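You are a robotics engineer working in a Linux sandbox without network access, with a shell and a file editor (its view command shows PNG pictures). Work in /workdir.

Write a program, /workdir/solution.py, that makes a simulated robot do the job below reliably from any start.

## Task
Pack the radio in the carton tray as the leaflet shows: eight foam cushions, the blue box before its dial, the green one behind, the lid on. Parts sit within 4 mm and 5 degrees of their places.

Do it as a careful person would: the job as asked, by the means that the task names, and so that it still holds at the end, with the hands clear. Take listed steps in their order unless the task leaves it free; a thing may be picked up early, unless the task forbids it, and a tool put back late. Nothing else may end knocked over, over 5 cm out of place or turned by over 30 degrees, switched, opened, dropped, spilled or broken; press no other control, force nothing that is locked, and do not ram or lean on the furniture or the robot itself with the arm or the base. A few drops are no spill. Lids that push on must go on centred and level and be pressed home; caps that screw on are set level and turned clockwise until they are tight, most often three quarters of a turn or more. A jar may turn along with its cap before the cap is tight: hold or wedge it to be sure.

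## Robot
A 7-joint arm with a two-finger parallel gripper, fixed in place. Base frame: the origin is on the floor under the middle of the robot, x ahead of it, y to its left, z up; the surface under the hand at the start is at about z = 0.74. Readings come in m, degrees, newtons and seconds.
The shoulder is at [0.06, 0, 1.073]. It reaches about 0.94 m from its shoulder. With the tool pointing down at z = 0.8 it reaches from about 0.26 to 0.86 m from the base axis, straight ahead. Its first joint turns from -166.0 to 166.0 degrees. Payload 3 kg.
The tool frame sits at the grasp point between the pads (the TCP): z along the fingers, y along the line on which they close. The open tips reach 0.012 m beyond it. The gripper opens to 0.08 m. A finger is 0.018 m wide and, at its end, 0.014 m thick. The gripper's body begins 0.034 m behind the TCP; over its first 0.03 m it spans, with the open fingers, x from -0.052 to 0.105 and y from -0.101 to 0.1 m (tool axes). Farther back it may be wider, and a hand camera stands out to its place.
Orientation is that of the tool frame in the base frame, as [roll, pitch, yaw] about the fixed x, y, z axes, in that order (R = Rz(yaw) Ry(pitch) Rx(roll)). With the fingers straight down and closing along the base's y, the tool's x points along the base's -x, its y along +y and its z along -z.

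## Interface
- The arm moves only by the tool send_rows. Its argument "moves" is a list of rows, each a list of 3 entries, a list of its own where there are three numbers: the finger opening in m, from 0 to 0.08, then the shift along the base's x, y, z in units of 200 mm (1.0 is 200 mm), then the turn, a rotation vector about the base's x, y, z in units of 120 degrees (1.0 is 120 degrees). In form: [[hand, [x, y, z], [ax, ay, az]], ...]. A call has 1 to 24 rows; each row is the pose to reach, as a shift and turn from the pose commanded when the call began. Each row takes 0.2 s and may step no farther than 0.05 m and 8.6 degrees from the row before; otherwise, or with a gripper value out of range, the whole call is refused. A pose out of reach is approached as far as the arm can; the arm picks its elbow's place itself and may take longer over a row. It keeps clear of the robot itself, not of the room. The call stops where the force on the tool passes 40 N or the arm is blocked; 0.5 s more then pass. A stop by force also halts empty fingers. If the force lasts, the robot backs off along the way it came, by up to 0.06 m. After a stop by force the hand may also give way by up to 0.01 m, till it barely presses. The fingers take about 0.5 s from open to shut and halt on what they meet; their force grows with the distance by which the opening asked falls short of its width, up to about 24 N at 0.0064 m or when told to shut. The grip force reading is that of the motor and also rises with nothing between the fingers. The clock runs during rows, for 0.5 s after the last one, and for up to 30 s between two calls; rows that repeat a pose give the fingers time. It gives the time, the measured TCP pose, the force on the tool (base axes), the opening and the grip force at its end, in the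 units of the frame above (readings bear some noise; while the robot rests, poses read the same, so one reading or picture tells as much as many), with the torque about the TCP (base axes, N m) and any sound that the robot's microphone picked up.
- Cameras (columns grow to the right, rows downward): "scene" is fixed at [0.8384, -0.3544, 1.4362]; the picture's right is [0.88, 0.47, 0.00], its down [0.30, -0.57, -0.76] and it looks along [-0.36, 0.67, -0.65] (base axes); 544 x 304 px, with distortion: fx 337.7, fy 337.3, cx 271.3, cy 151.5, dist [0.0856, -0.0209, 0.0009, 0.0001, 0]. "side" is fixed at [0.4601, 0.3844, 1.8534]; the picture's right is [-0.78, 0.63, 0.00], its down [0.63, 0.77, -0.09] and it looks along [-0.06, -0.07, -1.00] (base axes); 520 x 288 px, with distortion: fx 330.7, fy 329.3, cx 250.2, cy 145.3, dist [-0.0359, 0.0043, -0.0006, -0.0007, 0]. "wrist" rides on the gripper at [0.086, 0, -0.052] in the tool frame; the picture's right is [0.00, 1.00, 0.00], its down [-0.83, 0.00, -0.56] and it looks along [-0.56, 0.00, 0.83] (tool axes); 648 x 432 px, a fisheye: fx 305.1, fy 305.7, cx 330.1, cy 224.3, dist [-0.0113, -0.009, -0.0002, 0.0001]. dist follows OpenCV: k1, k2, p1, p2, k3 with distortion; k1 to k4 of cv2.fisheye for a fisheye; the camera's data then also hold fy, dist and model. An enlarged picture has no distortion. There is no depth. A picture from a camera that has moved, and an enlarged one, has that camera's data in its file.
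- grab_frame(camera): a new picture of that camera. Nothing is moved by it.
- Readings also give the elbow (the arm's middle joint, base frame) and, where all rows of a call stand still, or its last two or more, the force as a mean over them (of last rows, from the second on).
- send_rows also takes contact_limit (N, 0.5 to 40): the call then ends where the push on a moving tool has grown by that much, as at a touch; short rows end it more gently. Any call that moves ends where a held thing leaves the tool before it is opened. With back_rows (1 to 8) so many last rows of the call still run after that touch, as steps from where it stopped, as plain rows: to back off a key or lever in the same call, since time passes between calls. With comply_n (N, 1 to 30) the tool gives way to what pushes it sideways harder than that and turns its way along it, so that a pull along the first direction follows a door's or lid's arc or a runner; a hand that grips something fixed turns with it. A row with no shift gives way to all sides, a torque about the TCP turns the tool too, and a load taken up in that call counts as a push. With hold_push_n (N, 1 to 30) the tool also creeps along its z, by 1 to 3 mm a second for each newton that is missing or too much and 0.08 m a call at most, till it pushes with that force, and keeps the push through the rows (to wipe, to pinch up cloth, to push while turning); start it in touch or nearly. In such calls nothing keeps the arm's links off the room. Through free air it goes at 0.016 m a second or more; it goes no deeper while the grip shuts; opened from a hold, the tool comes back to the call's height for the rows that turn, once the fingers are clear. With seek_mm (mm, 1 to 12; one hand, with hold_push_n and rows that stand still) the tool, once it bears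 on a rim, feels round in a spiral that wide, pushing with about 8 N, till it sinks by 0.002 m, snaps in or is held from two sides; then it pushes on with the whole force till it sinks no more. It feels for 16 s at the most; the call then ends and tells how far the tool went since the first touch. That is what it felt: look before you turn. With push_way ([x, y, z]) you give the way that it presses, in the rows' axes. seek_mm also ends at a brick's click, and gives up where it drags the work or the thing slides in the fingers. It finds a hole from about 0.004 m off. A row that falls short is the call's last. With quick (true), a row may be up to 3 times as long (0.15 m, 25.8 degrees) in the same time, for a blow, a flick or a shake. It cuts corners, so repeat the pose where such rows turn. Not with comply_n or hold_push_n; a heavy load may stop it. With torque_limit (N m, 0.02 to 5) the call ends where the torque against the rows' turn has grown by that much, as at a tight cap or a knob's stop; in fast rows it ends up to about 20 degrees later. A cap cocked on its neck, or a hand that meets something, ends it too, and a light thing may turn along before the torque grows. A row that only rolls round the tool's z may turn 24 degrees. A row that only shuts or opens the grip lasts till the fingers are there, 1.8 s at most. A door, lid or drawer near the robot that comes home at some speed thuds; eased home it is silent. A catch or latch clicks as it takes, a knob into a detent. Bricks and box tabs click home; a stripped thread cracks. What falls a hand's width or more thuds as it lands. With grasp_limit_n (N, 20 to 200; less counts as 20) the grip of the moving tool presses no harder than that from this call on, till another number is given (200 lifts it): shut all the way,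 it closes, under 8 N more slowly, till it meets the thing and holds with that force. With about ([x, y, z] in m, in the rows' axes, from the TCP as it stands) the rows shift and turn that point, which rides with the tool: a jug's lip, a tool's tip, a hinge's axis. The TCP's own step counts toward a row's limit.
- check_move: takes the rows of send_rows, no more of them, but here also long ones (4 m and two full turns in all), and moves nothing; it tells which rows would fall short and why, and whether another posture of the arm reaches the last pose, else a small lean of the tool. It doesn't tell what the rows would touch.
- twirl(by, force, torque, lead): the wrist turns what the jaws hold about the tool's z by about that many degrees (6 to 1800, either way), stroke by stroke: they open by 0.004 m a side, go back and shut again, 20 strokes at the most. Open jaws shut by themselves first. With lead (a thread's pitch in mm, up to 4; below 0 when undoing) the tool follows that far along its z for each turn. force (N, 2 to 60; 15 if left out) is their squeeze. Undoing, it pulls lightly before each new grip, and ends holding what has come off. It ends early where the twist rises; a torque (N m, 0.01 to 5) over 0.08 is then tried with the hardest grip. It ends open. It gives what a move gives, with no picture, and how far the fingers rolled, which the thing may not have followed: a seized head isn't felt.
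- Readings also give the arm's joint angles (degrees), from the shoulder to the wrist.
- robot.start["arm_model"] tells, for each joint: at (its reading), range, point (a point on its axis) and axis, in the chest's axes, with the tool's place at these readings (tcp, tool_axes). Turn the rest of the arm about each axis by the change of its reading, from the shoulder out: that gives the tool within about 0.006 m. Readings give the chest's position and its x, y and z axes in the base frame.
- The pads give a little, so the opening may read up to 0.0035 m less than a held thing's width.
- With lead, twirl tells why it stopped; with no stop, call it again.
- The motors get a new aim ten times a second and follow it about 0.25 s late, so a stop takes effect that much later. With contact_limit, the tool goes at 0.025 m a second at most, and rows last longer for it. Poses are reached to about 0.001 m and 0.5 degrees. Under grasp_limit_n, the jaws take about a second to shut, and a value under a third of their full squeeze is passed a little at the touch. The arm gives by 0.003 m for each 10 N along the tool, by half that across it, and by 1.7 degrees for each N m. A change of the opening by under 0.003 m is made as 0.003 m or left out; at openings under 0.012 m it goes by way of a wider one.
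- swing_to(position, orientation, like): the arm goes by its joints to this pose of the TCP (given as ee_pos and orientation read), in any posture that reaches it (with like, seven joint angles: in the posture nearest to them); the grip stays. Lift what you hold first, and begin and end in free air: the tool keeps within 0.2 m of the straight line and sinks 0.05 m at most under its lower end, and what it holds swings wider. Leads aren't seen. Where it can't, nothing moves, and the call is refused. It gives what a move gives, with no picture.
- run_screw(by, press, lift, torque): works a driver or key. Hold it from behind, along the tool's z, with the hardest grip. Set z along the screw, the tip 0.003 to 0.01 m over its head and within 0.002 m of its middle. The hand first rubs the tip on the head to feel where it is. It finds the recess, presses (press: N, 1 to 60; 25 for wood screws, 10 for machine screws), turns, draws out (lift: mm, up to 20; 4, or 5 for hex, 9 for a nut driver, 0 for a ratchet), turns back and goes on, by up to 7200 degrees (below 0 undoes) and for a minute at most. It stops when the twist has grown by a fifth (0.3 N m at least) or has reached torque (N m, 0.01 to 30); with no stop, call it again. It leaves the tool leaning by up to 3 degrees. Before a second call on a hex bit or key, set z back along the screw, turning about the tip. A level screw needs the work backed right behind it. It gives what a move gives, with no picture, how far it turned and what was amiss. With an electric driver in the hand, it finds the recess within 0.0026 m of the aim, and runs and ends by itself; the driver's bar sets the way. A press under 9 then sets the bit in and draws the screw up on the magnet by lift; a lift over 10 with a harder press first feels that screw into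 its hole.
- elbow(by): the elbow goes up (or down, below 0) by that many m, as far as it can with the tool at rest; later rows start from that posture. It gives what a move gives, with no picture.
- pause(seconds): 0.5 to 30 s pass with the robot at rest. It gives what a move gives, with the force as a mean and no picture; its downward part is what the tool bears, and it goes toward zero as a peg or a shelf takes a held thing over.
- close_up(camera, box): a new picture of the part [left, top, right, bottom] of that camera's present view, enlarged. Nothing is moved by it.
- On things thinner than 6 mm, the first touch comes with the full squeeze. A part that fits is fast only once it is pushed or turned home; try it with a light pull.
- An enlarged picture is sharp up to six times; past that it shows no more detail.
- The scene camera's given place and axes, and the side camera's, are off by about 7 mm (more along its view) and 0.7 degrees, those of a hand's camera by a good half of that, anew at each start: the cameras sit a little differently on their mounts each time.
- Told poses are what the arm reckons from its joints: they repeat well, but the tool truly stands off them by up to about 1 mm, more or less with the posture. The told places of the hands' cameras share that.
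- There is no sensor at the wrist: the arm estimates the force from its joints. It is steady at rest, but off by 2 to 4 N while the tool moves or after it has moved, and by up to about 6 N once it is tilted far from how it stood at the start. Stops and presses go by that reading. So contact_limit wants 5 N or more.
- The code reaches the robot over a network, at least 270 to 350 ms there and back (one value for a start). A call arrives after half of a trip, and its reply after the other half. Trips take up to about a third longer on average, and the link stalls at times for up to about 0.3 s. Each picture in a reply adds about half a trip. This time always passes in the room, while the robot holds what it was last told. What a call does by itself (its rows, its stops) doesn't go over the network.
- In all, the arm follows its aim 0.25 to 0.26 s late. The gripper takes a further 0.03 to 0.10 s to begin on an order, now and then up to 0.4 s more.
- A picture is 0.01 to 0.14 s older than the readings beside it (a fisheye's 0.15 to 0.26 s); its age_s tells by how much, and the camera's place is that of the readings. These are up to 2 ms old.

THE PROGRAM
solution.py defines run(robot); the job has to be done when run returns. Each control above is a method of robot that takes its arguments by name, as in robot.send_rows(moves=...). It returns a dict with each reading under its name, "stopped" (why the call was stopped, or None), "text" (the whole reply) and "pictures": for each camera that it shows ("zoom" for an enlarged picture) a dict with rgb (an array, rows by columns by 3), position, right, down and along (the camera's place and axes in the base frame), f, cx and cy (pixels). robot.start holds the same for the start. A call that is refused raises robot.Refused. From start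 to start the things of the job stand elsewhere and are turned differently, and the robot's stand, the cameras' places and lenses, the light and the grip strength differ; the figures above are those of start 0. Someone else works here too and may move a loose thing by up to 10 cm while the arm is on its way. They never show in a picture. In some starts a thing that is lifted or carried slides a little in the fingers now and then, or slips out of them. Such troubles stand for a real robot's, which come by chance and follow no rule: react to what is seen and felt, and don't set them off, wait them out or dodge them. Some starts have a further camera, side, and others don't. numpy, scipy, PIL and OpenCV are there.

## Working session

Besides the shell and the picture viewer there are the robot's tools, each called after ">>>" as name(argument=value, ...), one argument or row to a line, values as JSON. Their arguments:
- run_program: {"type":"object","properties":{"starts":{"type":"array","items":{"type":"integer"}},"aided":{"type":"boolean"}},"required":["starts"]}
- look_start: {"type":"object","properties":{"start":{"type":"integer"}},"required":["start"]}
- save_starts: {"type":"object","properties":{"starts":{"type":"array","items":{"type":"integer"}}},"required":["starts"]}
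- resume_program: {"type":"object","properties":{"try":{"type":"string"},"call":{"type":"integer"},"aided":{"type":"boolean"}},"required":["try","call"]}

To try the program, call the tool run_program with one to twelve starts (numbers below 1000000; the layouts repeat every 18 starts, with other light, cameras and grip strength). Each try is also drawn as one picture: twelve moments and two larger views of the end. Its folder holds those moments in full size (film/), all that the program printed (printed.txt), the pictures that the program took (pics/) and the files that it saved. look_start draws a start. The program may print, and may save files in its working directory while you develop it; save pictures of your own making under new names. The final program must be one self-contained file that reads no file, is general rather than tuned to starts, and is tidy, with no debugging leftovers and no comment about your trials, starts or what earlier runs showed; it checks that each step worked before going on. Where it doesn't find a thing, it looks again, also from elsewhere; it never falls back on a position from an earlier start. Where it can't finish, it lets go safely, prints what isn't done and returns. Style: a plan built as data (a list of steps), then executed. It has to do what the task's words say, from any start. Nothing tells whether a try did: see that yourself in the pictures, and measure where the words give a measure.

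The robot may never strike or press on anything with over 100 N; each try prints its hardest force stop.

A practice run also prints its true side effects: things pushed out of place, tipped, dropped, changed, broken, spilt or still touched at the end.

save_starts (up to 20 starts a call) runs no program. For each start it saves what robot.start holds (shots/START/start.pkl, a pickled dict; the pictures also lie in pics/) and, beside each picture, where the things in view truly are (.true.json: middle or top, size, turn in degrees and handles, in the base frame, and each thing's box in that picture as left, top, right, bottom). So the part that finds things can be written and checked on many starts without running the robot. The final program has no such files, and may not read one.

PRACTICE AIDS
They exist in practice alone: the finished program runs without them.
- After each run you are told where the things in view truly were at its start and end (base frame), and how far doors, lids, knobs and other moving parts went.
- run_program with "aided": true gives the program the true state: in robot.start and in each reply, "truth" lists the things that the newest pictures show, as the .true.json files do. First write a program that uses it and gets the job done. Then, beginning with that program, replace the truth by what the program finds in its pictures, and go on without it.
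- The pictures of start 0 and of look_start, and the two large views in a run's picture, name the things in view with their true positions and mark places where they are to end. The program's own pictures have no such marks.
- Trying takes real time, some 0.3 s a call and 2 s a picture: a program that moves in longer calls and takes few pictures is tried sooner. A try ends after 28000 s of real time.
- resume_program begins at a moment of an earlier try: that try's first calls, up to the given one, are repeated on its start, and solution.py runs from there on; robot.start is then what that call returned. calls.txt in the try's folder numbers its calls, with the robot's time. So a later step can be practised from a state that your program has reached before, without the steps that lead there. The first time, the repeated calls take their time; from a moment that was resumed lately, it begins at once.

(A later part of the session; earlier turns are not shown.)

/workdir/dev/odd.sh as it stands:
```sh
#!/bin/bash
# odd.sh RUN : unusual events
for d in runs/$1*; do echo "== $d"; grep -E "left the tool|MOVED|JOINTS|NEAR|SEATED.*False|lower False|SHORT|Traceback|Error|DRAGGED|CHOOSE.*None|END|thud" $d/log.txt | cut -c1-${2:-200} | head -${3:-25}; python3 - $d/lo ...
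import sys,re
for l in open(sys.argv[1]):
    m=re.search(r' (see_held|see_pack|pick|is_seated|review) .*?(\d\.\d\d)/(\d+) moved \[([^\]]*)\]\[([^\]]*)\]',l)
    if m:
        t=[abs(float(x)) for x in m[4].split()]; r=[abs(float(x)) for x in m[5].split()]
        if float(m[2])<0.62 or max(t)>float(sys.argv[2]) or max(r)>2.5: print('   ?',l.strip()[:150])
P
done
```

>>> run_program(
  starts=[9,10,11,12,13,14,16,17,20,21,23,24],
  aided=true,
)

```text
start 9: the program ran to its end; ended at 618 s after 283 calls; force stops 0; side effects: none; picture: runs/022_start9/film.png
truly, at the start (base frame, m): shallow carton tray middle [0.617, 0.341, 0.757], turned 50.0 degrees; foam cushion cap middle [0.291, 0.523, 0.777], turned -38.0 degrees; foam cushion cap middle [0.363, 0.466, 0.777], turned 52.0 degrees; foam cushion cap middle [0.436, 0.409, 0.777], turned 142.0 degrees; foam cushion cap middle [0.497, 0.488, 0.777], turned -128.0 degrees; foam cushion cap middle [0.425, 0.544, 0.777], turned -176.0 degrees; foam cushion cap middle [0.353, 0.601, 0.777], turned -82.0 degrees; foam cushion cap middle [0.487, 0.623, 0.777], turned 10.0 degrees; foam cushion cap middle [0.559, 0.566, 0.777], turned 96.0 degrees; red table radio middle [0.745, 0.13, 0.802], turned 107.0 degrees; blue lead box middle [0.832, 0.012, 0.811], turned 38.0 degrees; green aerial box middle [0.86, -0.022, 0.811], turned 38.0 degrees; carton lid with a handle middle [0.924, 0.187, 0.773], turned -52.0 degrees
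truly, at the end (base frame, m): shallow carton tray middle [0.616, 0.34, 0.757], turned 51.0 degrees; foam cushion cap middle [0.536, 0.314, 0.772], turned -39.0 degrees; foam cushion cap middle [0.624, 0.425, 0.772], turned -129.0 degrees; foam cushion cap middle [0.608, 0.256, 0.772], turned 51.0 degrees; foam cushion cap middle [0.696, 0.367, 0.772], turned 141.0 degrees; foam cushion cap middle [0.774, 0.341, 0.768], turned 123.0 degrees; foam cushion cap middle [0.537, 0.314, 0.842], turned 126.0 degrees; foam cushion cap middle [0.625, 0.424, 0.842], turned -174.0 degrees; foam cushion cap middle [0.608, 0.258, 0.842], turned 141.0 degrees; red table radio middle [0.616, 0.341, 0.815], turned 51.0 degrees; blue lead box middle [0.666, 0.3, 0.804], turned 52.0 degrees; green aerial box middle [0.564, 0.381, 0.804], turned 51.0 degrees; carton lid with a handle middle [0.616, 0.342, 0.872], turned 51.0 degrees; board for foam cushions middle [0.437, 0.56, 0.744], turned -38.0 degrees; leaflet for the packed radio middle [0.871, 0.563, 0.873], turned -44.0 degrees; board for the radio middle [0.871, 0.132, 0.755], turned -52.0 degrees

start 10: the program ran to its end; ended at 540 s after 255 calls; force stops 0; side effects: none; picture: runs/022_start10/film.png
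truly, at the start (base frame, m): shallow carton tray middle [0.6, 0.341, 0.757], turned 85.0 degrees; foam cushion cap middle [0.239, 0.523, 0.777], turned -49.0 degrees; foam cushion cap middle [0.3, 0.454, 0.777], turned 41.0 degrees; foam cushion cap middle [0.36, 0.385, 0.777], turned 131.0 degrees; foam cushion cap middle [0.435, 0.45, 0.777], turned -139.0 degrees; foam cushion cap middle [0.375, 0.52, 0.777], turned 173.0 degrees; foam cushion cap middle [0.315, 0.589, 0.777], turned -93.0 degrees; foam cushion cap middle [0.45, 0.585, 0.777], turned -1.0 degrees; foam cushion cap middle [0.511, 0.516, 0.777], turned 85.0 degrees; red table radio middle [0.677, 0.095, 0.802], turned -124.0 degrees; blue lead box middle [0.792, 0.007, 0.811], turned 45.0 degrees; green aerial box middle [0.823, -0.024, 0.811], turned 45.0 degrees; carton lid with a handle middle [0.863, 0.191, 0.773], turned -45.0 degrees; board for foam cushions middle [0.39, 0.533, 0.744], turned -49.0 degrees
truly, at the end (base frame, m): shallow carton tray middle [0.599, 0.335, 0.757], turned 87.0 degrees; foam cushion cap middle [0.549, 0.267, 0.772], turned -3.0 degrees; foam cushion cap middle [0.558, 0.409, 0.772], turned -93.0 degrees; foam cushion cap middle [0.649, 0.403, 0.772], turned 177.0 degrees; foam cushion cap middle [0.641, 0.262, 0.772], turned 87.0 degrees; foam cushion cap middle [0.549, 0.267, 0.842], turned 42.0 degrees; foam cushion cap middle [0.651, 0.401, 0.842], turned -145.0 degrees; foam cushion cap middle [0.64, 0.262, 0.842], turned 127.0 degrees; foam cushion cap middle [0.558, 0.408, 0.842], turned -41.0 degrees; red table radio middle [0.599, 0.334, 0.815], turned -94.0 degrees; blue lead box middle [0.537, 0.34, 0.804], turned 86.0 degrees; green aerial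 box middle [0.664, 0.331, 0.804], turned 86.0 degrees; carton lid with a handle middle [0.599, 0.333, 0.872], turned 86.0 degrees; leaflet for the packed radio middle [0.762, 0.593, 0.873], turned -46.0 degrees; board for foam cushions middle [0.39, 0.533, 0.744], turned -49.0 degrees; board for the radio middle [0.817, 0.131, 0.755], turned -45.0 degrees

start 11: the program ran to its end; ended at 548 s after 258 calls; force stops 0; side effects: none; picture: runs/022_start11/film.png
truly, at the start (base frame, m): shallow carton tray middle [0.46, 0.465, 0.757], turned 106.0 degrees; foam cushion cap middle [0.087, 0.666, 0.777], turned -35.0 degrees; foam cushion cap middle [0.162, 0.613, 0.777], turned 55.0 degrees; foam cushion cap middle [0.237, 0.56, 0.777], turned 145.0 degrees; foam cushion cap middle [0.295, 0.642, 0.777], turned -125.0 degrees; foam cushion cap middle [0.22, 0.695, 0.777], turned -173.0 degrees; foam cushion cap middle [0.145, 0.747, 0.777], turned -79.0 degrees; foam cushion cap middle [0.277, 0.776, 0.777], turned 13.0 degrees; foam cushion cap middle [0.353, 0.723, 0.777], turned 99.0 degrees; red table radio middle [0.595, 0.21, 0.802], turned -54.0 degrees; blue lead box middle [0.665, 0.115, 0.811], turned 36.0 degrees; green aerial box middle [0.692, 0.079, 0.811], turned 36.0 degrees; carton lid with a handle middle [0.763, 0.286, 0.773], turned -54.0 degrees
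truly, at the end (base frame, m): shallow carton tray middle [0.46, 0.459, 0.757], turned 106.0 degrees; foam cushion cap middle [0.436, 0.379, 0.772], turned 16.0 degrees; foam cushion cap middle [0.397, 0.515, 0.772], turned -74.0 degrees; foam cushion cap middle [0.524, 0.404, 0.772], turned 106.0 degrees; foam cushion cap middle [0.485, 0.54, 0.772], turned -164.0 degrees; foam cushion cap middle [0.486, 0.54, 0.842], turned -126.0 degrees; foam cushion cap middle [0.437, 0.38, 0.842], turned 67.0 degrees; foam cushion cap middle [0.398, 0.515, 0.842], turned -34.0 degrees; foam cushion cap middle [0.524, 0.405, 0.842], turned 159.0 degrees; red table radio middle [0.461, 0.46, 0.815], turned 106.0 degrees; blue lead box middle [0.522, 0.476, 0.804], turned 106.0 degrees; green aerial box middle [0.398, 0.441, 0.804], turned 106.0 degrees; carton lid with a handle middle [0.461, 0.458, 0.872], turned -74.0 degrees; leaflet for the packed radio middle [0.724, 0.653, 0.873], turned -46.0 degrees; board for the radio middle [0.708, 0.234, 0.755], turned -54.0 degrees; board for foam cushions middle [0.231, 0.711, 0.744], turned -35.0 degrees

start 12: the program ran to its end; ended at 583 s after 267 calls; force stops 0; side effects: none; picture: runs/022_start12/film.png
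truly, at the start (base frame, m): shallow carton tray middle [0.493, 0.34, 0.757], turned -48.0 degrees; foam cushion cap middle [0.128, 0.546, 0.777], turned -59.0 degrees; foam cushion cap middle [0.176, 0.468, 0.777], turned 31.0 degrees; foam cushion cap middle [0.224, 0.389, 0.777], turned 121.0 degrees; foam cushion cap middle [0.31, 0.441, 0.777], turned -149.0 degrees; foam cushion cap middle [0.262, 0.52, 0.777], turned 163.0 degrees; foam cushion cap middle [0.214, 0.598, 0.777], turned -103.0 degrees; foam cushion cap middle [0.347, 0.572, 0.777], turned -11.0 degrees; foam cushion cap middle [0.395, 0.493, 0.777], turned 76.0 degrees; red table radio middle [0.601, 0.068, 0.802], turned -55.0 degrees; blue lead box middle [0.668, -0.029, 0.811], turned 35.0 degrees; green aerial box middle [0.693, -0.066, 0.811], turned 35.0 degrees; carton lid with a handle middle [0.771, 0.139, 0.773], turned -55.0 degrees; board for foam cushions middle [0.279, 0.53, 0.744], turned -59.0 degrees
truly, at the end (base frame, m): shallow carton tray middle [0.489, 0.347, 0.757], turned -46.0 degrees; foam cushion cap middle [0.505, 0.264, 0.772], turned 44.0 degrees; foam cushion cap middle [0.407, 0.367, 0.772], turned -46.0 degrees; foam cushion cap middle [0.474, 0.43, 0.772], turned -136.0 degrees; foam cushion cap middle [0.571, 0.327, 0.772], turned 133.0 degrees; foam cushion cap middle [0.408, 0.369, 0.842], turned -21.0 degrees; foam cushion cap middle [0.504, 0.266, 0.842], turned 106.0 degrees; foam cushion cap middle [0.475, 0.431, 0.842], turned -93.0 degrees; foam cushion cap middle [0.571, 0.328, 0.842], turned -173.0 degrees; red table radio middle [0.489, 0.348, 0.815], turned 133.0 degrees; blue lead box middle [0.535, 0.393, 0.804], turned 133.0 degrees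; green aerial box middle [0.441, 0.305, 0.804], turned 133.0 degrees; carton lid with a handle middle [0.488, 0.349, 0.872], turned 133.0 degrees; leaflet for the packed radio middle [0.703, 0.534, 0.873], turned -45.0 degrees; board for foam cushions middle [0.279, 0.53, 0.744], turned -59.0 degrees; board for the radio middle [0.715, 0.088, 0.755], turned -55.0 degrees

start 13: the program ran to its end; ended at 492 s after 247 calls; force stops 0; side effects: none; picture: runs/022_start13/film.png
truly, at the start (base frame, m): shallow carton tray middle [0.537, 0.369, 0.757], turned 61.0 degrees; foam cushion cap middle [0.102, 0.6, 0.777], turned -43.0 degrees; foam cushion cap middle [0.17, 0.538, 0.777], turned 47.0 degrees; foam cushion cap middle [0.237, 0.475, 0.777], turned 137.0 degrees; foam cushion cap middle [0.305, 0.548, 0.777], turned -133.0 degrees; foam cushion cap middle [0.238, 0.611, 0.777], turned 179.0 degrees; foam cushion cap middle [0.17, 0.674, 0.777], turned -87.0 degrees; foam cushion cap middle [0.306, 0.684, 0.777], turned 5.0 degrees; foam cushion cap middle [0.373, 0.622, 0.777], turned 91.0 degrees; red table radio middle [0.593, 0.109, 0.802], turned 125.0 degrees; blue lead box middle [0.695, 0.009, 0.811], turned 44.0 degrees; green aerial box middle [0.725, -0.023, 0.811], turned 44.0 degrees; carton lid with a handle middle [0.769, 0.191, 0.773], turned -46.0 degrees; board for foam cushions middle [0.251, 0.626, 0.744], turned -43.0 degrees
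truly, at the end (base frame, m): shallow carton tray middle [0.542, 0.377, 0.757], turned 62.0 degrees; foam cushion cap middle [0.468, 0.336, 0.772], turned -28.0 degrees; foam cushion cap middle [0.536, 0.461, 0.772], turned -118.0 degrees; foam cushion cap middle [0.616, 0.418, 0.772], turned 152.0 degrees; foam cushion cap middle [0.549, 0.293, 0.772], turned 62.0 degrees; foam cushion cap middle [0.238, 0.611, 0.777], turned 2.0 degrees; foam cushion cap middle [0.17, 0.674, 0.777], turned -29.0 degrees; foam cushion cap middle [0.306, 0.684, 0.777], turned 2.0 degrees; foam cushion cap middle [0.373, 0.622, 0.777], turned 33.0 degrees; red table radio middle [0.543, 0.377, 0.815], turned -118.0 degrees; blue lead box middle [0.486, 0.407, 0.804], turned 62.0 degrees; green aerial box middle [0.617, 0.058, 0.756], turned 126.0 degrees; carton lid with a handle middle [0.769, 0.191, 0.773], turned -46.0 degrees; board for foam cushions middle [0.251, 0.626, 0.744], turned -43.0 degrees
Stopped because no green box is to be seen. Not done: green box, high cushion 1, high cushion 2, high cushion 3, high cushion 4, check the pack, lid

start 14: the program ran to its end; ended at 598 s after 279 calls; force stops 0; side effects: none; picture: runs/022_start14/film.png
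truly, at the start (base frame, m): shallow carton tray middle [0.512, 0.435, 0.757], turned 136.0 degrees; foam cushion cap middle [0.089, 0.585, 0.777], turned -38.0 degrees; foam cushion cap middle [0.161, 0.528, 0.777], turned 52.0 degrees; foam cushion cap middle [0.234, 0.472, 0.777], turned 142.0 degrees; foam cushion cap middle [0.296, 0.55, 0.777], turned -128.0 degrees; foam cushion cap middle [0.223, 0.607, 0.777], turned -176.0 degrees; foam cushion cap middle [0.15, 0.664, 0.777], turned -82.0 degrees; foam cushion cap middle [0.284, 0.686, 0.777], turned 10.0 degrees; foam cushion cap middle [0.357, 0.629, 0.777], turned 96.0 degrees; red table radio middle [0.571, 0.156, 0.802], turned -50.0 degrees; blue lead box middle [0.647, 0.065, 0.811], turned 40.0 degrees; green aerial box middle [0.676, 0.032, 0.811], turned 40.0 degrees; carton lid with a handle middle [0.734, 0.243, 0.773], turned -50.0 degrees; board for foam cushions middle [0.235, 0.623, 0.744], turned -38.0 degrees
truly, at the end (base frame, m): shallow carton tray middle [0.508, 0.434, 0.757], turned 139.0 degrees; foam cushion cap middle [0.531, 0.353, 0.772], turned 49.0 degrees; foam cushion cap middle [0.425, 0.446, 0.772], turned -41.0 degrees; foam cushion cap middle [0.485, 0.516, 0.772], turned -131.0 degrees; foam cushion cap middle [0.592, 0.422, 0.772], turned 139.0 degrees; foam cushion cap middle [0.425, 0.447, 0.842], turned 6.0 degrees; foam cushion cap middle [0.531, 0.355, 0.842], turned 86.0 degrees; foam cushion cap middle [0.484, 0.515, 0.842], turned -78.0 degrees; foam cushion cap middle [0.59, 0.423, 0.842], turned -177.0 degrees; red table radio middle [0.507, 0.435, 0.815], turned 139.0 degrees; blue lead box middle [0.55, 0.481, 0.804], turned 139.0 degrees; green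 aerial box middle [0.464, 0.385, 0.804], turned 139.0 degrees; carton lid with a handle middle [0.507, 0.433, 0.872], turned 139.0 degrees; leaflet for the packed radio middle [0.691, 0.611, 0.873], turned -48.0 degrees; board for the radio middle [0.683, 0.187, 0.755], turned -50.0 degrees; board for foam cushions middle [0.235, 0.623, 0.744], turned -38.0 degrees

start 16: the program ran to its end; ended at 364 s after 183 calls; force stops 0; side effects: none; picture: runs/022_start16/film.png
truly, at the start (base frame, m): shallow carton tray middle [0.633, 0.4, 0.757], turned -44.0 degrees; foam cushion cap middle [0.286, 0.572, 0.777], turned -51.0 degrees; foam cushion cap middle [0.344, 0.5, 0.777], turned 39.0 degrees; foam cushion cap middle [0.402, 0.429, 0.777], turned 129.0 degrees; foam cushion cap middle [0.479, 0.492, 0.777], turned -141.0 degrees; foam cushion cap middle [0.421, 0.564, 0.777], turned 171.0 degrees; foam cushion cap middle [0.363, 0.635, 0.777], turned -95.0 degrees; foam cushion cap middle [0.499, 0.627, 0.777], turned -3.0 degrees; foam cushion cap middle [0.557, 0.555, 0.777], turned 83.0 degrees; red table radio middle [0.706, 0.138, 0.802], turned -27.0 degrees; blue lead box middle [0.827, 0.042, 0.811], turned 45.0 degrees; green aerial box middle [0.858, 0.011, 0.811], turned 45.0 degrees; carton lid with a handle middle [0.898, 0.226, 0.773], turned -45.0 degrees
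truly, at the end (base frame, m): shallow carton tray middle [0.625, 0.405, 0.757], turned -43.0 degrees; foam cushion cap middle [0.645, 0.323, 0.772], turned 47.0 degrees; foam cushion cap middle [0.542, 0.419, 0.772], turned -43.0 degrees; foam cushion cap middle [0.604, 0.486, 0.772], turned -133.0 degrees; foam cushion cap middle [0.708, 0.39, 0.772], turned 137.0 degrees; foam cushion cap middle [0.421, 0.564, 0.777], turned 175.0 degrees; foam cushion cap middle [0.363, 0.635, 0.777], turned -84.0 degrees; foam cushion cap middle [0.499, 0.627, 0.777], turned -7.0 degrees; foam cushion cap middle [0.557, 0.555, 0.777], turned 72.0 degrees; red table radio middle [0.625, 0.404, 0.815], turned 137.0 degrees; blue lead box middle [0.666, 0.451, 0.804], turned 138.0 degrees; green aerial box middle [0.578, 0.357, 0.804], turned 137.0 degrees; carton lid with a handle middle [0.898, 0.226, 0.773], turned -45.0 degrees; board for foam cushions middle [0.437, 0.576, 0.744], turned -51.0 degrees; leaflet for the packed radio middle [0.845, 0.607, 0.873], turned -44.0 degrees
Stopped because the cushion that opens downward can't be gripped where it is. Not done: high cushion 1, high cushion 2, high cushion 3, high cushion 4, check the pack, lid

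start 17: the program ran to its end; ended at 582 s after 274 calls; force stops 0; side effects: none; picture: runs/022_start17/film.png
truly, at the start (base frame, m): shallow carton tray middle [0.521, 0.489, 0.757], turned -9.0 degrees; foam cushion cap middle [0.106, 0.692, 0.777], turned -53.0 degrees; foam cushion cap middle [0.161, 0.618, 0.777], turned 37.0 degrees; foam cushion cap middle [0.216, 0.545, 0.777], turned 127.0 degrees; foam cushion cap middle [0.296, 0.605, 0.777], turned -143.0 degrees; foam cushion cap middle [0.241, 0.678, 0.777], turned 169.0 degrees; foam cushion cap middle [0.186, 0.752, 0.777], turned -97.0 degrees; foam cushion cap middle [0.321, 0.738, 0.777], turned -5.0 degrees; foam cushion cap middle [0.376, 0.665, 0.777], turned 81.0 degrees; red table radio middle [0.588, 0.209, 0.802], turned -53.0 degrees; blue lead box middle [0.659, 0.114, 0.811], turned 37.0 degrees; green aerial box middle [0.685, 0.079, 0.811], turned 37.0 degrees; carton lid with a handle middle [0.755, 0.285, 0.773], turned -53.0 degrees; board for foam cushions middle [0.257, 0.69, 0.744], turned -53.0 degrees
truly, at the end (base frame, m): shallow carton tray middle [0.517, 0.49, 0.757], turned -8.0 degrees; foam cushion cap middle [0.581, 0.435, 0.772], turned 82.0 degrees; foam cushion cap middle [0.441, 0.454, 0.772], turned -8.0 degrees; foam cushion cap middle [0.453, 0.545, 0.772], turned -98.0 degrees; foam cushion cap middle [0.594, 0.526, 0.772], turned 172.0 degrees; foam cushion cap middle [0.593, 0.525, 0.842], turned -152.0 degrees; foam cushion cap middle [0.453, 0.544, 0.842], turned -46.0 degrees; foam cushion cap middle [0.581, 0.435, 0.842], turned 121.0 degrees; foam cushion cap middle [0.442, 0.454, 0.842], turned 59.0 degrees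; red table radio middle [0.517, 0.49, 0.815], turned -8.0 degrees; blue lead box middle [0.509, 0.427, 0.804], turned -7.0 degrees; green aerial box middle [0.525, 0.554, 0.804], turned -8.0 degrees; carton lid with a handle middle [0.517, 0.49, 0.872], turned 172.0 degrees; leaflet for the packed radio middle [0.716, 0.665, 0.873], turned -44.0 degrees; board for the radio middle [0.701, 0.233, 0.755], turned -53.0 degrees; board for foam cushions middle [0.257, 0.69, 0.744], turned -53.0 degrees

start 20: the program ran to its end; ended at 563 s after 257 calls; force stops 0; side effects: none; picture: runs/022_start20/film.png
truly, at the start (base frame, m): shallow carton tray middle [0.655, 0.389, 0.757], turned -29.0 degrees; foam cushion cap middle [0.236, 0.566, 0.777], turned -48.0 degrees; foam cushion cap middle [0.298, 0.498, 0.777], turned 42.0 degrees; foam cushion cap middle [0.36, 0.43, 0.777], turned 132.0 degrees; foam cushion cap middle [0.434, 0.497, 0.777], turned -138.0 degrees; foam cushion cap middle [0.372, 0.565, 0.777], turned 174.0 degrees; foam cushion cap middle [0.31, 0.633, 0.777], turned -92.0 degrees; foam cushion cap middle [0.445, 0.633, 0.777], turned 0.0 degrees; foam cushion cap middle [0.507, 0.565, 0.777], turned 87.0 degrees; red table radio middle [0.693, 0.085, 0.802], turned -11.0 degrees; blue lead box middle [0.794, -0.016, 0.811], turned 43.0 degrees; green aerial box middle [0.824, -0.049, 0.811], turned 43.0 degrees; carton lid with a handle middle [0.873, 0.164, 0.773], turned -47.0 degrees; board for foam cushions middle [0.386, 0.579, 0.744], turned -48.0 degrees
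truly, at the end (base frame, m): shallow carton tray middle [0.652, 0.39, 0.757], turned -28.0 degrees; foam cushion cap middle [0.693, 0.316, 0.772], turned 62.0 degrees; foam cushion cap middle [0.567, 0.382, 0.772], turned -28.0 degrees; foam cushion cap middle [0.61, 0.463, 0.772], turned -118.0 degrees; foam cushion cap middle [0.736, 0.397, 0.772], turned 152.0 degrees; foam cushion cap middle [0.736, 0.396, 0.842], turned -170.0 degrees; foam cushion cap middle [0.611, 0.462, 0.842], turned -71.0 degrees; foam cushion cap middle [0.693, 0.316, 0.842], turned 104.0 degrees; foam cushion cap middle [0.568, 0.382, 0.842], turned 25.0 degrees; red table radio middle [0.652, 0.388, 0.815], turned -28.0 degrees; blue lead box middle [0.622, 0.332, 0.804], turned -28.0 degrees; green aerial box middle [0.681, 0.446, 0.804], turned -28.0 degrees; carton lid with a handle middle [0.652, 0.389, 0.872], turned -29.0 degrees; leaflet for the packed radio middle [0.814, 0.564, 0.873], turned -44.0 degrees; board for foam cushions middle [0.386, 0.579, 0.744], turned -48.0 degrees; board for the radio middle [0.824, 0.106, 0.755], turned -47.0 degrees

start 21: the program ran to its end; ended at 555 s after 257 calls; force stops 0; side effects: none; picture: runs/022_start21/film.png
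truly, at the start (base frame, m): shallow carton tray middle [0.475, 0.514, 0.757], turned -111.0 degrees; foam cushion cap middle [0.078, 0.685, 0.777], turned -50.0 degrees; foam cushion cap middle [0.138, 0.615, 0.777], turned 40.0 degrees; foam cushion cap middle [0.198, 0.545, 0.777], turned 130.0 degrees; foam cushion cap middle [0.274, 0.61, 0.777], turned -140.0 degrees; foam cushion cap middle [0.214, 0.68, 0.777], turned 172.0 degrees; foam cushion cap middle [0.154, 0.75, 0.777], turned -94.0 degrees; foam cushion cap middle [0.29, 0.745, 0.777], turned -2.0 degrees; foam cushion cap middle [0.35, 0.675, 0.777], turned 85.0 degrees; red table radio middle [0.582, 0.209, 0.802], turned 106.0 degrees; blue lead box middle [0.686, 0.113, 0.811], turned 45.0 degrees; green aerial box middle [0.717, 0.082, 0.811], turned 45.0 degrees; carton lid with a handle middle [0.757, 0.297, 0.773], turned -45.0 degrees; board for foam cushions middle [0.229, 0.693, 0.744], turned -50.0 degrees
truly, at the end (base frame, m): shallow carton tray middle [0.476, 0.514, 0.757], turned -110.0 degrees; foam cushion cap middle [0.408, 0.464, 0.772], turned -20.0 degrees; foam cushion cap middle [0.457, 0.597, 0.772], turned -110.0 degrees; foam cushion cap middle [0.543, 0.565, 0.772], turned 160.0 degrees; foam cushion cap middle [0.495, 0.432, 0.772], turned 70.0 degrees; foam cushion cap middle [0.459, 0.596, 0.842], turned -84.0 degrees; foam cushion cap middle [0.411, 0.464, 0.842], turned 34.0 degrees; foam cushion cap middle [0.544, 0.565, 0.842], turned -164.0 degrees; foam cushion cap middle [0.495, 0.433, 0.842], turned 135.0 degrees; red table radio middle [0.477, 0.515, 0.815], turned 70.0 degrees; blue lead box middle [0.538, 0.491, 0.804], turned 70.0 degrees; green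 aerial box middle [0.417, 0.536, 0.804], turned 70.0 degrees; carton lid with a handle middle [0.478, 0.514, 0.872], turned 70.0 degrees; leaflet for the packed radio middle [0.671, 0.692, 0.873], turned -46.0 degrees; board for foam cushions middle [0.229, 0.693, 0.744], turned -50.0 degrees; board for the radio middle [0.711, 0.237, 0.755], turned -45.0 degrees

start 23: the program ran to its end; ended at 545 s after 252 calls; force stops 0; side effects: none; picture: runs/022_start23/film.png
truly, at the start (base frame, m): shallow carton tray middle [0.569, 0.313, 0.757], turned -24.0 degrees; foam cushion cap middle [0.176, 0.44, 0.777], turned -35.0 degrees; foam cushion cap middle [0.251, 0.387, 0.777], turned 55.0 degrees; foam cushion cap middle [0.326, 0.334, 0.777], turned 145.0 degrees; foam cushion cap middle [0.384, 0.416, 0.777], turned -125.0 degrees; foam cushion cap middle [0.308, 0.469, 0.777], turned -173.0 degrees; foam cushion cap middle [0.233, 0.522, 0.777], turned -79.0 degrees; foam cushion cap middle [0.366, 0.55, 0.777], turned 13.0 degrees; foam cushion cap middle [0.441, 0.498, 0.777], turned 99.0 degrees; red table radio middle [0.6, 0.021, 0.802], turned -45.0 degrees; blue lead box middle [0.684, -0.062, 0.811], turned 45.0 degrees; green aerial box middle [0.715, -0.093, 0.811], turned 45.0 degrees; carton lid with a handle middle [0.754, 0.122, 0.773], turned -45.0 degrees; board for foam cushions middle [0.32, 0.485, 0.744], turned -35.0 degrees; leaflet for the packed radio middle [0.74, 0.5, 0.873], turned -44.0 degrees; board for the radio middle [0.708, 0.062, 0.755], turned -45.0 degrees
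truly, at the end (base frame, m): shallow carton tray middle [0.567, 0.312, 0.757], turned -24.0 degrees; foam cushion cap middle [0.614, 0.242, 0.772], turned 66.0 degrees; foam cushion cap middle [0.484, 0.298, 0.772], turned -24.0 degrees; foam cushion cap middle [0.52, 0.383, 0.772], turned -114.0 degrees; foam cushion cap middle [0.651, 0.326, 0.772], turned 156.0 degrees; foam cushion cap middle [0.613, 0.242, 0.842], turned 102.0 degrees; foam cushion cap middle [0.52, 0.381, 0.842], turned -55.0 degrees; foam cushion cap middle [0.649, 0.326, 0.842], turned -168.0 degrees; foam cushion cap middle [0.484, 0.298, 0.842], turned 29.0 degrees; red table radio middle [0.567, 0.312, 0.815], turned -23.0 degrees; blue lead box middle [0.54, 0.254, 0.804], turned -24.0 degrees; green aerial box middle [0.593, 0.371, 0.804], turned -24.0 degrees; carton lid with a handle middle [0.566, 0.311, 0.872], turned -23.0 degrees; leaflet for the packed radio middle [0.74, 0.5, 0.873], turned -44.0 degrees; board for the radio middle [0.708, 0.062, 0.755], turned -45.0 degrees; board for foam cushions middle [0.32, 0.485, 0.744], turned -35.0 degrees

start 24: the program ran to its end; ended at 572 s after 269 calls; force stops 1, the hardest at 40 N; side effects: none; picture: runs/022_start24/film.png
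truly, at the start (base frame, m): shallow carton tray middle [0.46, 0.366, 0.757], turned -88.0 degrees; foam cushion cap middle [0.093, 0.628, 0.777], turned -49.0 degrees; foam cushion cap middle [0.153, 0.559, 0.777], turned 41.0 degrees; foam cushion cap middle [0.213, 0.49, 0.777], turned 131.0 degrees; foam cushion cap middle [0.289, 0.555, 0.777], turned -139.0 degrees; foam cushion cap middle [0.228, 0.625, 0.777], turned 173.0 degrees; foam cushion cap middle [0.168, 0.694, 0.777], turned -93.0 degrees; foam cushion cap middle [0.304, 0.69, 0.777], turned -1.0 degrees; foam cushion cap middle [0.364, 0.621, 0.777], turned 85.0 degrees; red table radio middle [0.59, 0.133, 0.802], turned -61.0 degrees; blue lead box middle [0.677, 0.034, 0.811], turned 39.0 degrees; green aerial box middle [0.704, 0.0, 0.811], turned 39.0 degrees; carton lid with a handle middle [0.766, 0.21, 0.773], turned -51.0 degrees; board for foam cushions middle [0.243, 0.638, 0.744], turned -49.0 degrees
truly, at the end (base frame, m): shallow carton tray middle [0.458, 0.366, 0.757], turned -87.0 degrees; foam cushion cap middle [0.416, 0.293, 0.772], turned 3.0 degrees; foam cushion cap middle [0.408, 0.434, 0.772], turned -87.0 degrees; foam cushion cap middle [0.5, 0.439, 0.772], turned -177.0 degrees; foam cushion cap middle [0.507, 0.298, 0.772], turned 93.0 degrees; foam cushion cap middle [0.409, 0.435, 0.842], turned -40.0 degrees; foam cushion cap middle [0.416, 0.293, 0.842], turned 43.0 degrees; foam cushion cap middle [0.499, 0.439, 0.842], turned -128.0 degrees; foam cushion cap middle [0.507, 0.298, 0.842], turned 136.0 degrees; red table radio middle [0.458, 0.366, 0.815], turned 93.0 degrees; blue lead box middle [0.521, 0.37, 0.804], turned 93.0 degrees; green aerial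 box middle [0.393, 0.363, 0.804], turned 93.0 degrees; carton lid with a handle middle [0.457, 0.366, 0.872], turned 93.0 degrees; leaflet for the packed radio middle [0.679, 0.624, 0.873], turned -45.0 degrees; board for the radio middle [0.714, 0.155, 0.755], turned -51.0 degrees; board for foam cushions middle [0.244, 0.637, 0.744], turned -49.0 degrees
```

```bash
cd /workdir; dev/odd.sh 022 250 12 99 | grep -v '   ?'
```

```text
== runs/022_start10
[255 539s] END real 783 cpu 67
== runs/022_start11
[258 548s] END real 796 cpu 67
== runs/022_start12
[136 291s] elbow JOINTS [3.4, 21.4, 39.4, 109.4, -16.6, 54.7, -82.3] [0.231, 0.0621, 1.3439]
[267 582s] END real 828 cpu 69
== runs/022_start13
[39 106s] send_rows STOP row 12: the held thing left the tool [442.8 433.3 841.1] F [-0.1, -0.7, 0.7] T [-0.09, -0.01, 0.2] w 0.0 []
[39 106s] lower False [ 92.7 178.5  47.2][-0.1 -0.3 88.2] [-0.1 -0.7  0.7]
[41 109s] NEAR [443. 433. 841.] [('shallow c', [537.0, 369.0, 757.0], 0), ('foam cush', [415.0, 419.0, 768.0], 0)]
[130 269s] lower False [-0.1 -0.2 46. ][-0.  -0.   0.2] [-0.6 -0.8 -6.5]
[136 283s] MOVED red table radio [0.539, 0.372, 0.861] [0.593, 0.11, 0.802] 0
[153 315s] SEATED radio False [2.3 0.6 1.1][-0.  -0.   0.3]
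[197 398s] send_rows STOP row 9: the held thing left the tool [703.1 133.5 987.4] F [0.3, -0.1, 0.8] T [-0.1, 0.14, 0.1] w 0.0 []
[197 398s] lower False [-138.8 -191.9  122.7][  0.    0.1 -10.8] [ 0.3 -0.1  0.8]
[203 412s] NEAR [703. 134. 987.] [('green aer', [617.0, 58.0, 756.0], 90), ('carton li', [769.0, 191.0, 773.0], 0), ('board for', [722.0, 132.0, 755.0], 0)]
[244 492s] END real 717 cpu 84
== runs/022_start14
[99 214s] lower False [ 0.2  3.5 35.9][ 0.  -0.   0.2] [0.9 0.6 0.2]
[279 597s] END real 878 cpu 71
== runs/022_start16
[140 284s] send_rows STOP row 1: the held thing left the tool [665.9 452.  876.1] F [-0.2, -1.7, 2.9] T [-0.01, -0.11, 0.12] w 0.0 []
[140 284s] lower False [ 0.5 -0.8  6.4][-0.1 -0.1  0.1] [-0.2 -1.7  2.9]
[142 288s] NEAR [666. 452. 876.] [('shallow c', [625.0, 405.0, 757.0], 0), ('foam cush', [605.0, 486.0, 772.0], 0), ('foam cush', [709.0, 390.0, 772.0], 0), ('red table', [625.0, 404.0, 815.0], 0), ('blue lead', [665.0, 452.0, 804.0], 0)]
[183 364s] CHOOSE high (-70.1, -45.1, 52, 0) None
[183 364s] END real 603 cpu 61
== runs/022_start17
[94 203s] NEAR [106. 691. 777.] [('foam cush', [161.0, 634.0, 777.0], 0), ('foam cush', [186.0, 752.0, 777.0], 90)]
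[177 365s] elbow JOINTS [27.8, 19.5, 22.4, 119.1, -10.7, 43.3, -115.9] [0.2021, 0.1109, 1.3449]
[183 380s] send_rows STOP row 5: the held thing left the tool [445.9 452.6 868.9] F [-0.9, 1.0, 0.6] T [-0.19, -0.17, -0.03] w 0.0484 []
[274 581s] END real 828 cpu 70
== runs/022_start20
[257 562s] END real 816 cpu 67
== runs/022_start21
[257 554s] END real 820 cpu 67
== runs/022_start23
[169 361s] send_rows JOINTS [-16.6, 20.6, 72.0, 139.9, -26.2, 28.9, -24.1] [0.2121, 0.0369, 1.36]
[178 379s] elbow JOINTS [-13.0, 25.0, 37.8, 115.9, -21.1, 45.9, -118.7] [0.2591, 0.006, 1.3319]
[252 545s] END real 794 cpu 65
== runs/022_start24
[205 430s] NEAR [228. 624. 777.] [('foam cush', [318.0, 614.0, 777.0], 90), ('foam cush', [168.0, 694.0, 777.0], 90), ('board for', [244.0, 637.0, 744.0], 0)]
[269 571s] END real 835 cpu 72
== runs/022_start9
[166 348s] NEAR [558. 567. 777.] [('foam cush', [487.0, 623.0, 777.0], 90), ('foam cush', [509.0, 531.0, 777.0], 90)]
[260 572s] CHOOSE lid (0, 0, 84.7, 0) None
[264 584s] DRAGGED [822.5 192.  748.8] [0.2 0.2 0.8]
[266 587s] MOVED carton lid with a handle [0.924, 0.187, 0.773] [0.824, 0.191, 0.773] 0
[283 617s] END real 872 cpu 73
```

```bash
cd /workdir; echo "--9"; awk '/STEP 9/{p=1} /STEP 14/{p=0} p' runs/022_start9/log.txt | grep -E "STEP|SEATED|review|STOP|CHOOSE|lower|is_seated" | cut -c1-150 | head -48; echo "--24"; grep -B4 -A3 -E "STOP.*(40|force)" runs/022_start24/log.txt | grep -v touch | cut -c1-210 | head -20
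```

```text
--9
[152 320s] STEP 9 high cushion 1
[154 324s] CHOOSE high (-70.1, -45.1, 52, 0) (90, 'head 49 pitch 0')
[159 335s] send_rows STOP row 1: touch [559.3 565.5 818.4] F [-1.4, 0.6, 1.4] T [0.22, -0.23, 0.11] w 0.0679 []
[168 355s] CHOOSE high (-70.1, -45.1, 52, 0) (90, 'head 55 pitch 0')
[180 384s] lower True [-8.3 -3.5  1.3][ 0.1 -0.2  0.1] [ 0.3 -0.1  0.6]
[188 403s]   v53 is_seated highx1 0.83/93 moved [-0.2 -1.8 -0.3][-0.1  0.   0. ] vs [-1.3  0.1 -0.6] yaw -44.4 tilt 0.1/90
[188 403s] SEATED high True [ 0.5 -0.1  0. ][0.  0.  0.2]
[188 403s] STEP 10 high cushion 2
[191 410s] CHOOSE high (70.1, -45.1, 52, 90) (0, 'head 41 pitch 0')
[202 435s] lower True [-3.1 -9.   1.6][ 0.1 -0.1  0.1] [-0.7 -0.3 -0.2]
[210 455s]   v57 is_seated highx1 0.83/93 moved [-2.8  1.8 -0.1][ 0.   0.1 -0.2] vs [-1.6  0.6 -0.4] yaw -18.6 tilt 0.1/90
[210 455s] SEATED high True [-1.3  0.5  0. ][ 0.   0.  -0.2]
[210 455s] STEP 11 high cushion 3
[213 462s] CHOOSE high (70.1, 45.1, 52, 180) (90, 'head -48 pitch 0')
[223 484s] lower True [-8.3 -3.2  1.1][ 0.1  0.  -0.1] [-1.2 -2.3  1.1]
[231 504s]   v61 is_seated highx1 0.86/93 moved [ 0.6 -4.   0.2][-0. -0.  0.] vs [-1.5  0.9 -0.1] yaw -2.3 tilt 0.0/90
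[231 504s] SEATED high True [ 0.2 -1.7  0. ][ 0.   0.  -0.1]
[231 504s] STEP 12 high cushion 4
[233 508s] CHOOSE high (-70.1, 45.1, 52, 270) (90, 'head 32 pitch 0')
[243 530s] lower True [-8.2 -3.6  1.6][0.2 0.1 0.3] [ 0.5 -1.9  1.6]
[251 549s]   v65 is_seated highx1 0.85/116 moved [-0.7 -1.3 -0.1][ 0.1  0.1 -0. ] vs [-1.6  0.1 -0.4] yaw 27.2 tilt 0.1/90
[251 549s] SEATED high True [-0.7  0.5  0. ][ 0.  0. -0.]
[251 549s] STEP 13 check the pack
[258 567s]   v66 review radiox5 0.82/427 moved [ 0.1 -0.   0.4][ 0.1 -0.1  0.4]0 vs [-1.1 -0.1  0.3] yaw 0.7 tilt 0.1/0
[258 567s]   v66 review highx1 0.85/93 moved [ 0.1 -0.3 -0.4][-0.  -0.   0.2] vs [-1.  -0.1 -0.4] yaw -38.1 tilt 0.1/90
[258 567s]   v66 review highx1 0.82/93 moved [-1.5  0.1  0. ][-0.  -0.  -0.1] vs [-2.2 -0.1  0.2] yaw -18.5 tilt 0.2/90
[258 567s]   v66 review highx1 0.84/91 moved [ 0.1 -0.4  0. ][-0.   0.   0.2] vs [-2.4 -0.   0.3] yaw -42.1 tilt 0.1/90
[258 567s]   v66 review highx1 0.85/94 moved [-0.8 -0.  -0.3][ 0.   0.  -0.6] vs [-1.7 -0.6 -0.2] yaw 27.0 tilt 0.1/90
[258 567s]   v67 review radiox5 0.80/425 moved [ 0.4 -0.4  0.7][ 0.3 -0.   0.2]0 vs [-0.9 -0.   0.6] yaw 0.4 tilt 0.3/0
[258 567s]   v67 review highx1 0.80/83 moved [ 0.1 -0.1 -0.2][0.  0.  0.2] vs [-1.1 -0.  -0.1] yaw -38.4 tilt 0.3/90
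[258 567s]   v67 review highx1 0.85/85 moved [-0.8 -0.4 -0.4][-0.  -0.   0.2] vs [-1.9  0.4 -0.2] yaw -18.3 tilt 0.3/90
[258 567s]   v67 review highx1 0.78/98 moved [ 0.4 -0.8  0. ][-0.   0.  -0.2] vs [-2.2 -0.   0.7] yaw -42.7 tilt 0.3/90
[258 567s]   v67 review highx1 0.76/99 moved [-0.5  0.   0.1][-0.   0.1 -0.3] vs [-1.1 -0.5  0.7] yaw 27.1 tilt 0.4/90
[258 567s]   v68 review radiox5 0.81/423 moved [0.2 0.5 0.8][-0.3 -0.1  0.4]0 vs [-1.3  0.1  0.7] yaw 0.6 tilt 0.3/0
[258 567s]   v68 review highx1 0.81/97 moved [ 0.2 -0.5 -0.2][-0. -0.  0.] vs [-1.1  0.1  0.4] yaw -38.3 tilt 0.4/90
[258 567s]   v68 review highx1 0.79/101 moved [-1.4  0.2 -0.1][ 0.   0.  -0.1] vs [-2.6  0.2  0.7] yaw -18.5 tilt 0.3/90
[258 567s]   v68 review highx1 0.88/81 moved [-0.1 -0.3 -0.3][-0.  0.  0.] vs [-2.4  0.4  0. ] yaw -42.4 tilt 0.3/90
[258 567s]   v68 review highx1 0.80/84 moved [-0.3 -0.3 -0.5][-0.  -0.  -0.2] vs [-1.7 -0.8 -0.3] yaw 27.4 tilt 0.3/90
--24
[32 91s]   v15 inspect lowx1 0.71/217 moved [-1.1 -3.3  5.3][-0.2  0.9 -0.5] vs [-0.4 -0.8 -0. ] yaw 0.2 tilt 0.9/0
[32 91s]   v15 inspect lowx1 0.70/217 moved [ 0.2  0.  -0.1][-0.   0.1  0.1] vs [-0.3 -0.6 -0.1] yaw 0.4 tilt 0.1/0
[32 91s] CHOOSE low (-71.3, -46.3, 3.7, 0) (0, 'head 107 pitch 5')
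[35 98s]   v16 pick lowx1 0.85/131 moved [ 0.4 -0.5  0.4][ 0.  -0.3 -0.2] vs [-0.9 -0.4  0.3] yaw 0.1 tilt 0.1/0
[38 104s] send_rows STOP row 1: the force on the tool passed its limit at 40 N (the readings are from after the stop) [267.1 562.6 800.1] F [0.2, -1.0, -1.0] T [0.08, 0.14, 0.03] w 0.0077 []
[38 104s] fingers 0 -> 7.7 F [ 0.2 -1.  -1. ]
[42 112s]   v17 see_held lowx1 0.79/107 moved [ 0.1 -1.  -0.1][ 1.3  0.1 -0.3]-0 
[42 112s]   v17 see_held lowx1 0.85/108 moved [ 1.7 -1.  -1.8][ 1.3 -0.8 -0.2]-3 
```

```bash
cd /workdir; echo "--13"; awk '/^\[12[0-9] /,/^\[156 /' runs/022_start13/log.txt | cut -c1-160 | head -24; echo "--14"; awk '/^\[8[5-9] /,/^\[101 /' runs/022_start14/log.txt | cut -c1-160 | head -20; echo "--16"; awk '/^\[13[0-9] /,/^\[146 /' runs/022_start16/log.txt | cut -c1-160 | head -12; tail -5 runs/022_start16/log.txt | cut -c1-160
```

```text
--13
[121 258s] send_rows STOP row 1: touch [539.9 371.4 902.9] F [-0.3, 0.1, -6.0] T [-0.12, 0.03, 0.13] w 0.0159 []
[123 260s]   v37 see_held radiox1 0.74/112 moved [-0. -0. -0.][-0. -0.  0.]-0 vs [ 0.5  0.4 -0. ] yaw -0.2 tilt 0.1/0
[123 260s]   v37 see_held radiox1 0.74/112 moved [ 0.  -0.  -0.1][-0. -0.  0.]-0 vs [ 0.5  0.3 -0. ] yaw -0.2 tilt 0.0/0
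[123 260s]   v37 see_pack trayx5 0.74/133 moved [ 2.2  0.3 -0.2][ 0.  -0.  -0.1]0 vs [ 2.1  3.1 -0.4] yaw -0.4 tilt 0.0/0
[125 263s] send_rows STOP row 1: touch [539.4 373.3 902.1] F [0.9, 0.1, -4.4] T [-0.05, 0.21, 0.18] w 0.0159 []
[127 264s]   v38 see_held radiox1 0.72/112 moved [ 0. -0. -0.][-0. -0.  0.]-0 vs [ 0.7  0.4 -0.3] yaw -0.3 tilt 0.1/0
[127 264s]   v38 see_held radiox1 0.72/112 moved [ 0. -0. -0.][-0. -0.  0.]-0 vs [ 0.7  0.3 -0.3] yaw -0.3 tilt 0.1/0
[127 264s]   v38 see_pack trayx5 0.73/133 moved [ 1.8  0.  -0.3][ 0.  -0.1 -0. ]0 vs [ 2.   2.8 -0.5] yaw -0.4 tilt 0.1/0
[129 268s] send_rows STOP row 1: touch [540.7 375.8 902.8] F [0.7, -1.0, -5.1] T [-0.01, 0.08, -0.07] w 0.0159 []
[130 269s] lower False [-0.1 -0.2 46. ][-0.  -0.   0.2] [-0.6 -0.8 -6.5]
[133 278s] fingers 34 -> 33.8 F [ 0.3 -1.   0.5]
[136 283s] MOVED red table radio [0.539, 0.372, 0.861] [0.593, 0.11, 0.802] 0
[136 283s]   v39 inspect radiox1 0.82/183 moved [ 0.8 -0.7 -0. ][-0.1 -0.3  0. ] vs [ 0.8 -0.8 -0.2] yaw 0.4 tilt 0.4/0
[136 283s]   v39 inspect radiox1 0.81/183 moved [-0.   0.2 -0.3][-0.1 -0.  -0.1] vs [ 0.6 -0.7 -0.1] yaw 0.4 tilt 0.1/0
[136 283s] CHOOSE radio (0, 0, 21.7, 0) (0, 'head -112 pitch 0')
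[138 287s]   v40 pick radiox1 0.89/124 moved [-0.6 -0.2  0.5][ 0.  -0.1 -0.1] vs [ 1.2 -1.1  0.4] yaw 0.3 tilt 0.2/0
[141 292s] fingers 0 -> 15.9 F [ 0.6 -1.8  1.8]
[144 299s]   v41 see_held radiox1 0.47/112 moved [0.2 0.6 0.1][-2.4  0.2  0.4]-0 vs [-2.7  1.5  5.9] yaw 0.1 tilt 2.5/0
[144 299s]   v41 see_held radiox1 0.76/116 moved [ 0.3 -0.6  5.7][0.3 0.1 0. ]-0 vs [ 0.5 -0.2  0.4] yaw 0.5 tilt 0.2/0
[144 299s]   v41 see_pack trayx5 0.73/134 moved [ 1.9 -0.3 -0.1][ 0.1 -0.   0. ]0 vs [ 2.1  2.3 -0.3] yaw -0.4 tilt 0.1/0
[146 304s] send_rows STOP row 3: touch [542.2 377.  873.2] F [-0.7, 0.1, -3.8] T [-0.2, -0.06, 0.09] w 0.0159 []
[146 304s] lower True [-0.4  0.2  0.8][-0.  -0.1 -0.1] [-0.7  0.1 -3.8]
[147 305s] fingers 34 -> 33.8 F [-0.5  0.2  1.5]
[149 307s]   v42 see_pack trayx5 0.72/129 moved [ 3.2  0.2 -0.1][ 0.   0.  -0.3]-0 vs [ 2.4  3.2 -0.3] yaw 0.3 tilt 0.0/0
--14
[85 189s] fingers 0 -> 10.6 F [-1.5 -1.4  2.3]
[88 196s]   v29 see_held lowx1 0.78/106 moved [-0.2 -1.1 -0.3][-0.1  0.1  0.5]-2 
[88 196s]   v29 see_held lowx1 0.84/107 moved [ 3.3 -1.1 -4.2][ 0.1 -2.4  0.7]-7 
[88 196s]   v29 see_pack trayx4 0.76/310 moved [ 1.   0.2 -0.2][-0.2 -0.1  0. ]-0 vs [-1.2 -0.1 -0.4] yaw 0.2 tilt 0.2/0
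[90 200s] send_rows STOP row 2: touch [504.4 350.8 795. ] F [0.3, 2.7, 3.7] T [-0.2, 0.33, 0.14] w 0.0084 []
[92 202s]   v30 see_held lowx1 0.81/107 moved [-0.1 -0.5 -0. ][-0.3 -0.   0.1]-6 
[92 202s]   v30 see_held lowx1 0.76/106 moved [-3.6 -0.5  4.1][-0.5  2.8 -0.1]-1 
[92 202s]   v30 see_pack trayx4 0.78/305 moved [ 0.1 -0.3  0. ][-0.2 -0.1  0. ]-0 vs [-1.   0.2 -0.2] yaw 0.2 tilt 0.3/0
[94 206s] send_rows STOP row 2: touch [504.7 350.1 795. ] F [-1.7, 0.3, 3.0] T [0.11, 0.04, 0.17] w 0.0084 []
[96 208s]   v31 see_held lowx1 0.81/107 moved [-0.1 -0.3  0. ][-0.2 -0.  -0. ]-5 
[96 208s]   v31 see_held lowx1 0.79/106 moved [-1.3 -0.3  1.5][-0.2  0.8 -0.1]-3 
[96 208s]   v31 see_pack trayx4 0.76/308 moved [-0.1 -0.2  0.1][-0.2 -0.1  0.1]-0 vs [-0.8  0.2 -0.1] yaw 0.2 tilt 0.2/0
[98 212s] send_rows STOP row 2: touch [505.1 350.  795.4] F [-2.0, 0.6, 2.6] T [-0.02, -0.02, 0.15] w 0.0087 []
[99 214s] lower False [ 0.2  3.5 35.9][ 0.  -0.   0.2] [0.9 0.6 0.2]
[101 222s] send_rows STOP row 3: touch [ 79.7 608.3 800.5] F [-0.7, 1.6, 4.0] T [-0.31, 0.01, 0.26] w 0.0084 []
--16
[132 267s] fingers 0 -> 11.6 F [-0.5 -0.7  0.7]
[135 274s]   v42 see_held blue boxx1 0.80/78 moved [ 0.1 -0.2  0.1][0.  0.  1.1]3 
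[135 274s]   v42 see_held blue boxx1 0.94/77 moved [0.6 0.3 5.4][ 0.  -0.1  0.3]3 
[135 274s]   v42 see_pack trayx6 0.83/240 moved [ 1.6  0.9 -0.6][0.2 0.  0.3]0 vs [-1.4 -0.1 -0.8] yaw -0.3 tilt 0.2/0
[138 280s]   v43 see_held blue boxx1 0.88/77 moved [0.  0.1 0. ][0.  0.  0.1]4 
[138 280s]   v43 see_held blue boxx1 0.84/75 moved [ 1.4  0.1 -1.3][0. 1. 0.]-0 
[138 280s]   v43 see_pack trayx6 0.82/257 moved [ 0.2  0.3 -0.3][0.4 0.2 0.2]-0 vs [-1.8 -0.4 -0.5] yaw -0.1 tilt 0.4/0
[140 284s] send_rows STOP row 1: the held thing left the tool [665.9 452.  876.1] F [-0.2, -1.7, 2.9] T [-0.01, -0.11, 0.12] w 0.0 []
[140 284s] lower False [ 0.5 -0.8  6.4][-0.1 -0.1  0.1] [-0.2 -1.7  2.9]
[142 288s] discover [('high', [557, 551]), ('lid', [897, 220]), ('high', [422, 560]), ('high', [367, 630]), ('high', [499, 621]), ('green box', [855, 5]), ('blu
[142 288s] NEAR [666. 452. 876.] [('shallow c', [625.0, 405.0, 757.0], 0), ('foam cush', [605.0, 486.0, 772.0], 0), ('foam cush', [709.0, 390.0, 772.0], 0), ('r
[144 293s]   v45 inspect blue boxx1 0.80/50 moved [-2.9  1.6 -4.6][ 2.5  0.1 -1.2] vs [ 3.1 -1.7 -6.7] yaw -1.5 tilt 2.6/0
[181 360s] STEP 9 high cushion 1
[183 364s]   v55 inspect highx1 0.75/169 moved [-2.1 -3.4 -0. ][-0.3  0.4 -1.2] vs [-0.4 -0.2 -0.5] yaw -33.4 tilt 0.7/90
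[183 364s]   v55 inspect highx1 0.74/170 moved [ 0.4  0.4 -0.2][-0.1  0.1  0. ] vs [-0.4 -0.5 -0.2] yaw -33.4 tilt 0.1/90
[183 364s] CHOOSE high (-70.1, -45.1, 52, 0) None
[183 364s] END real 603 cpu 61
```

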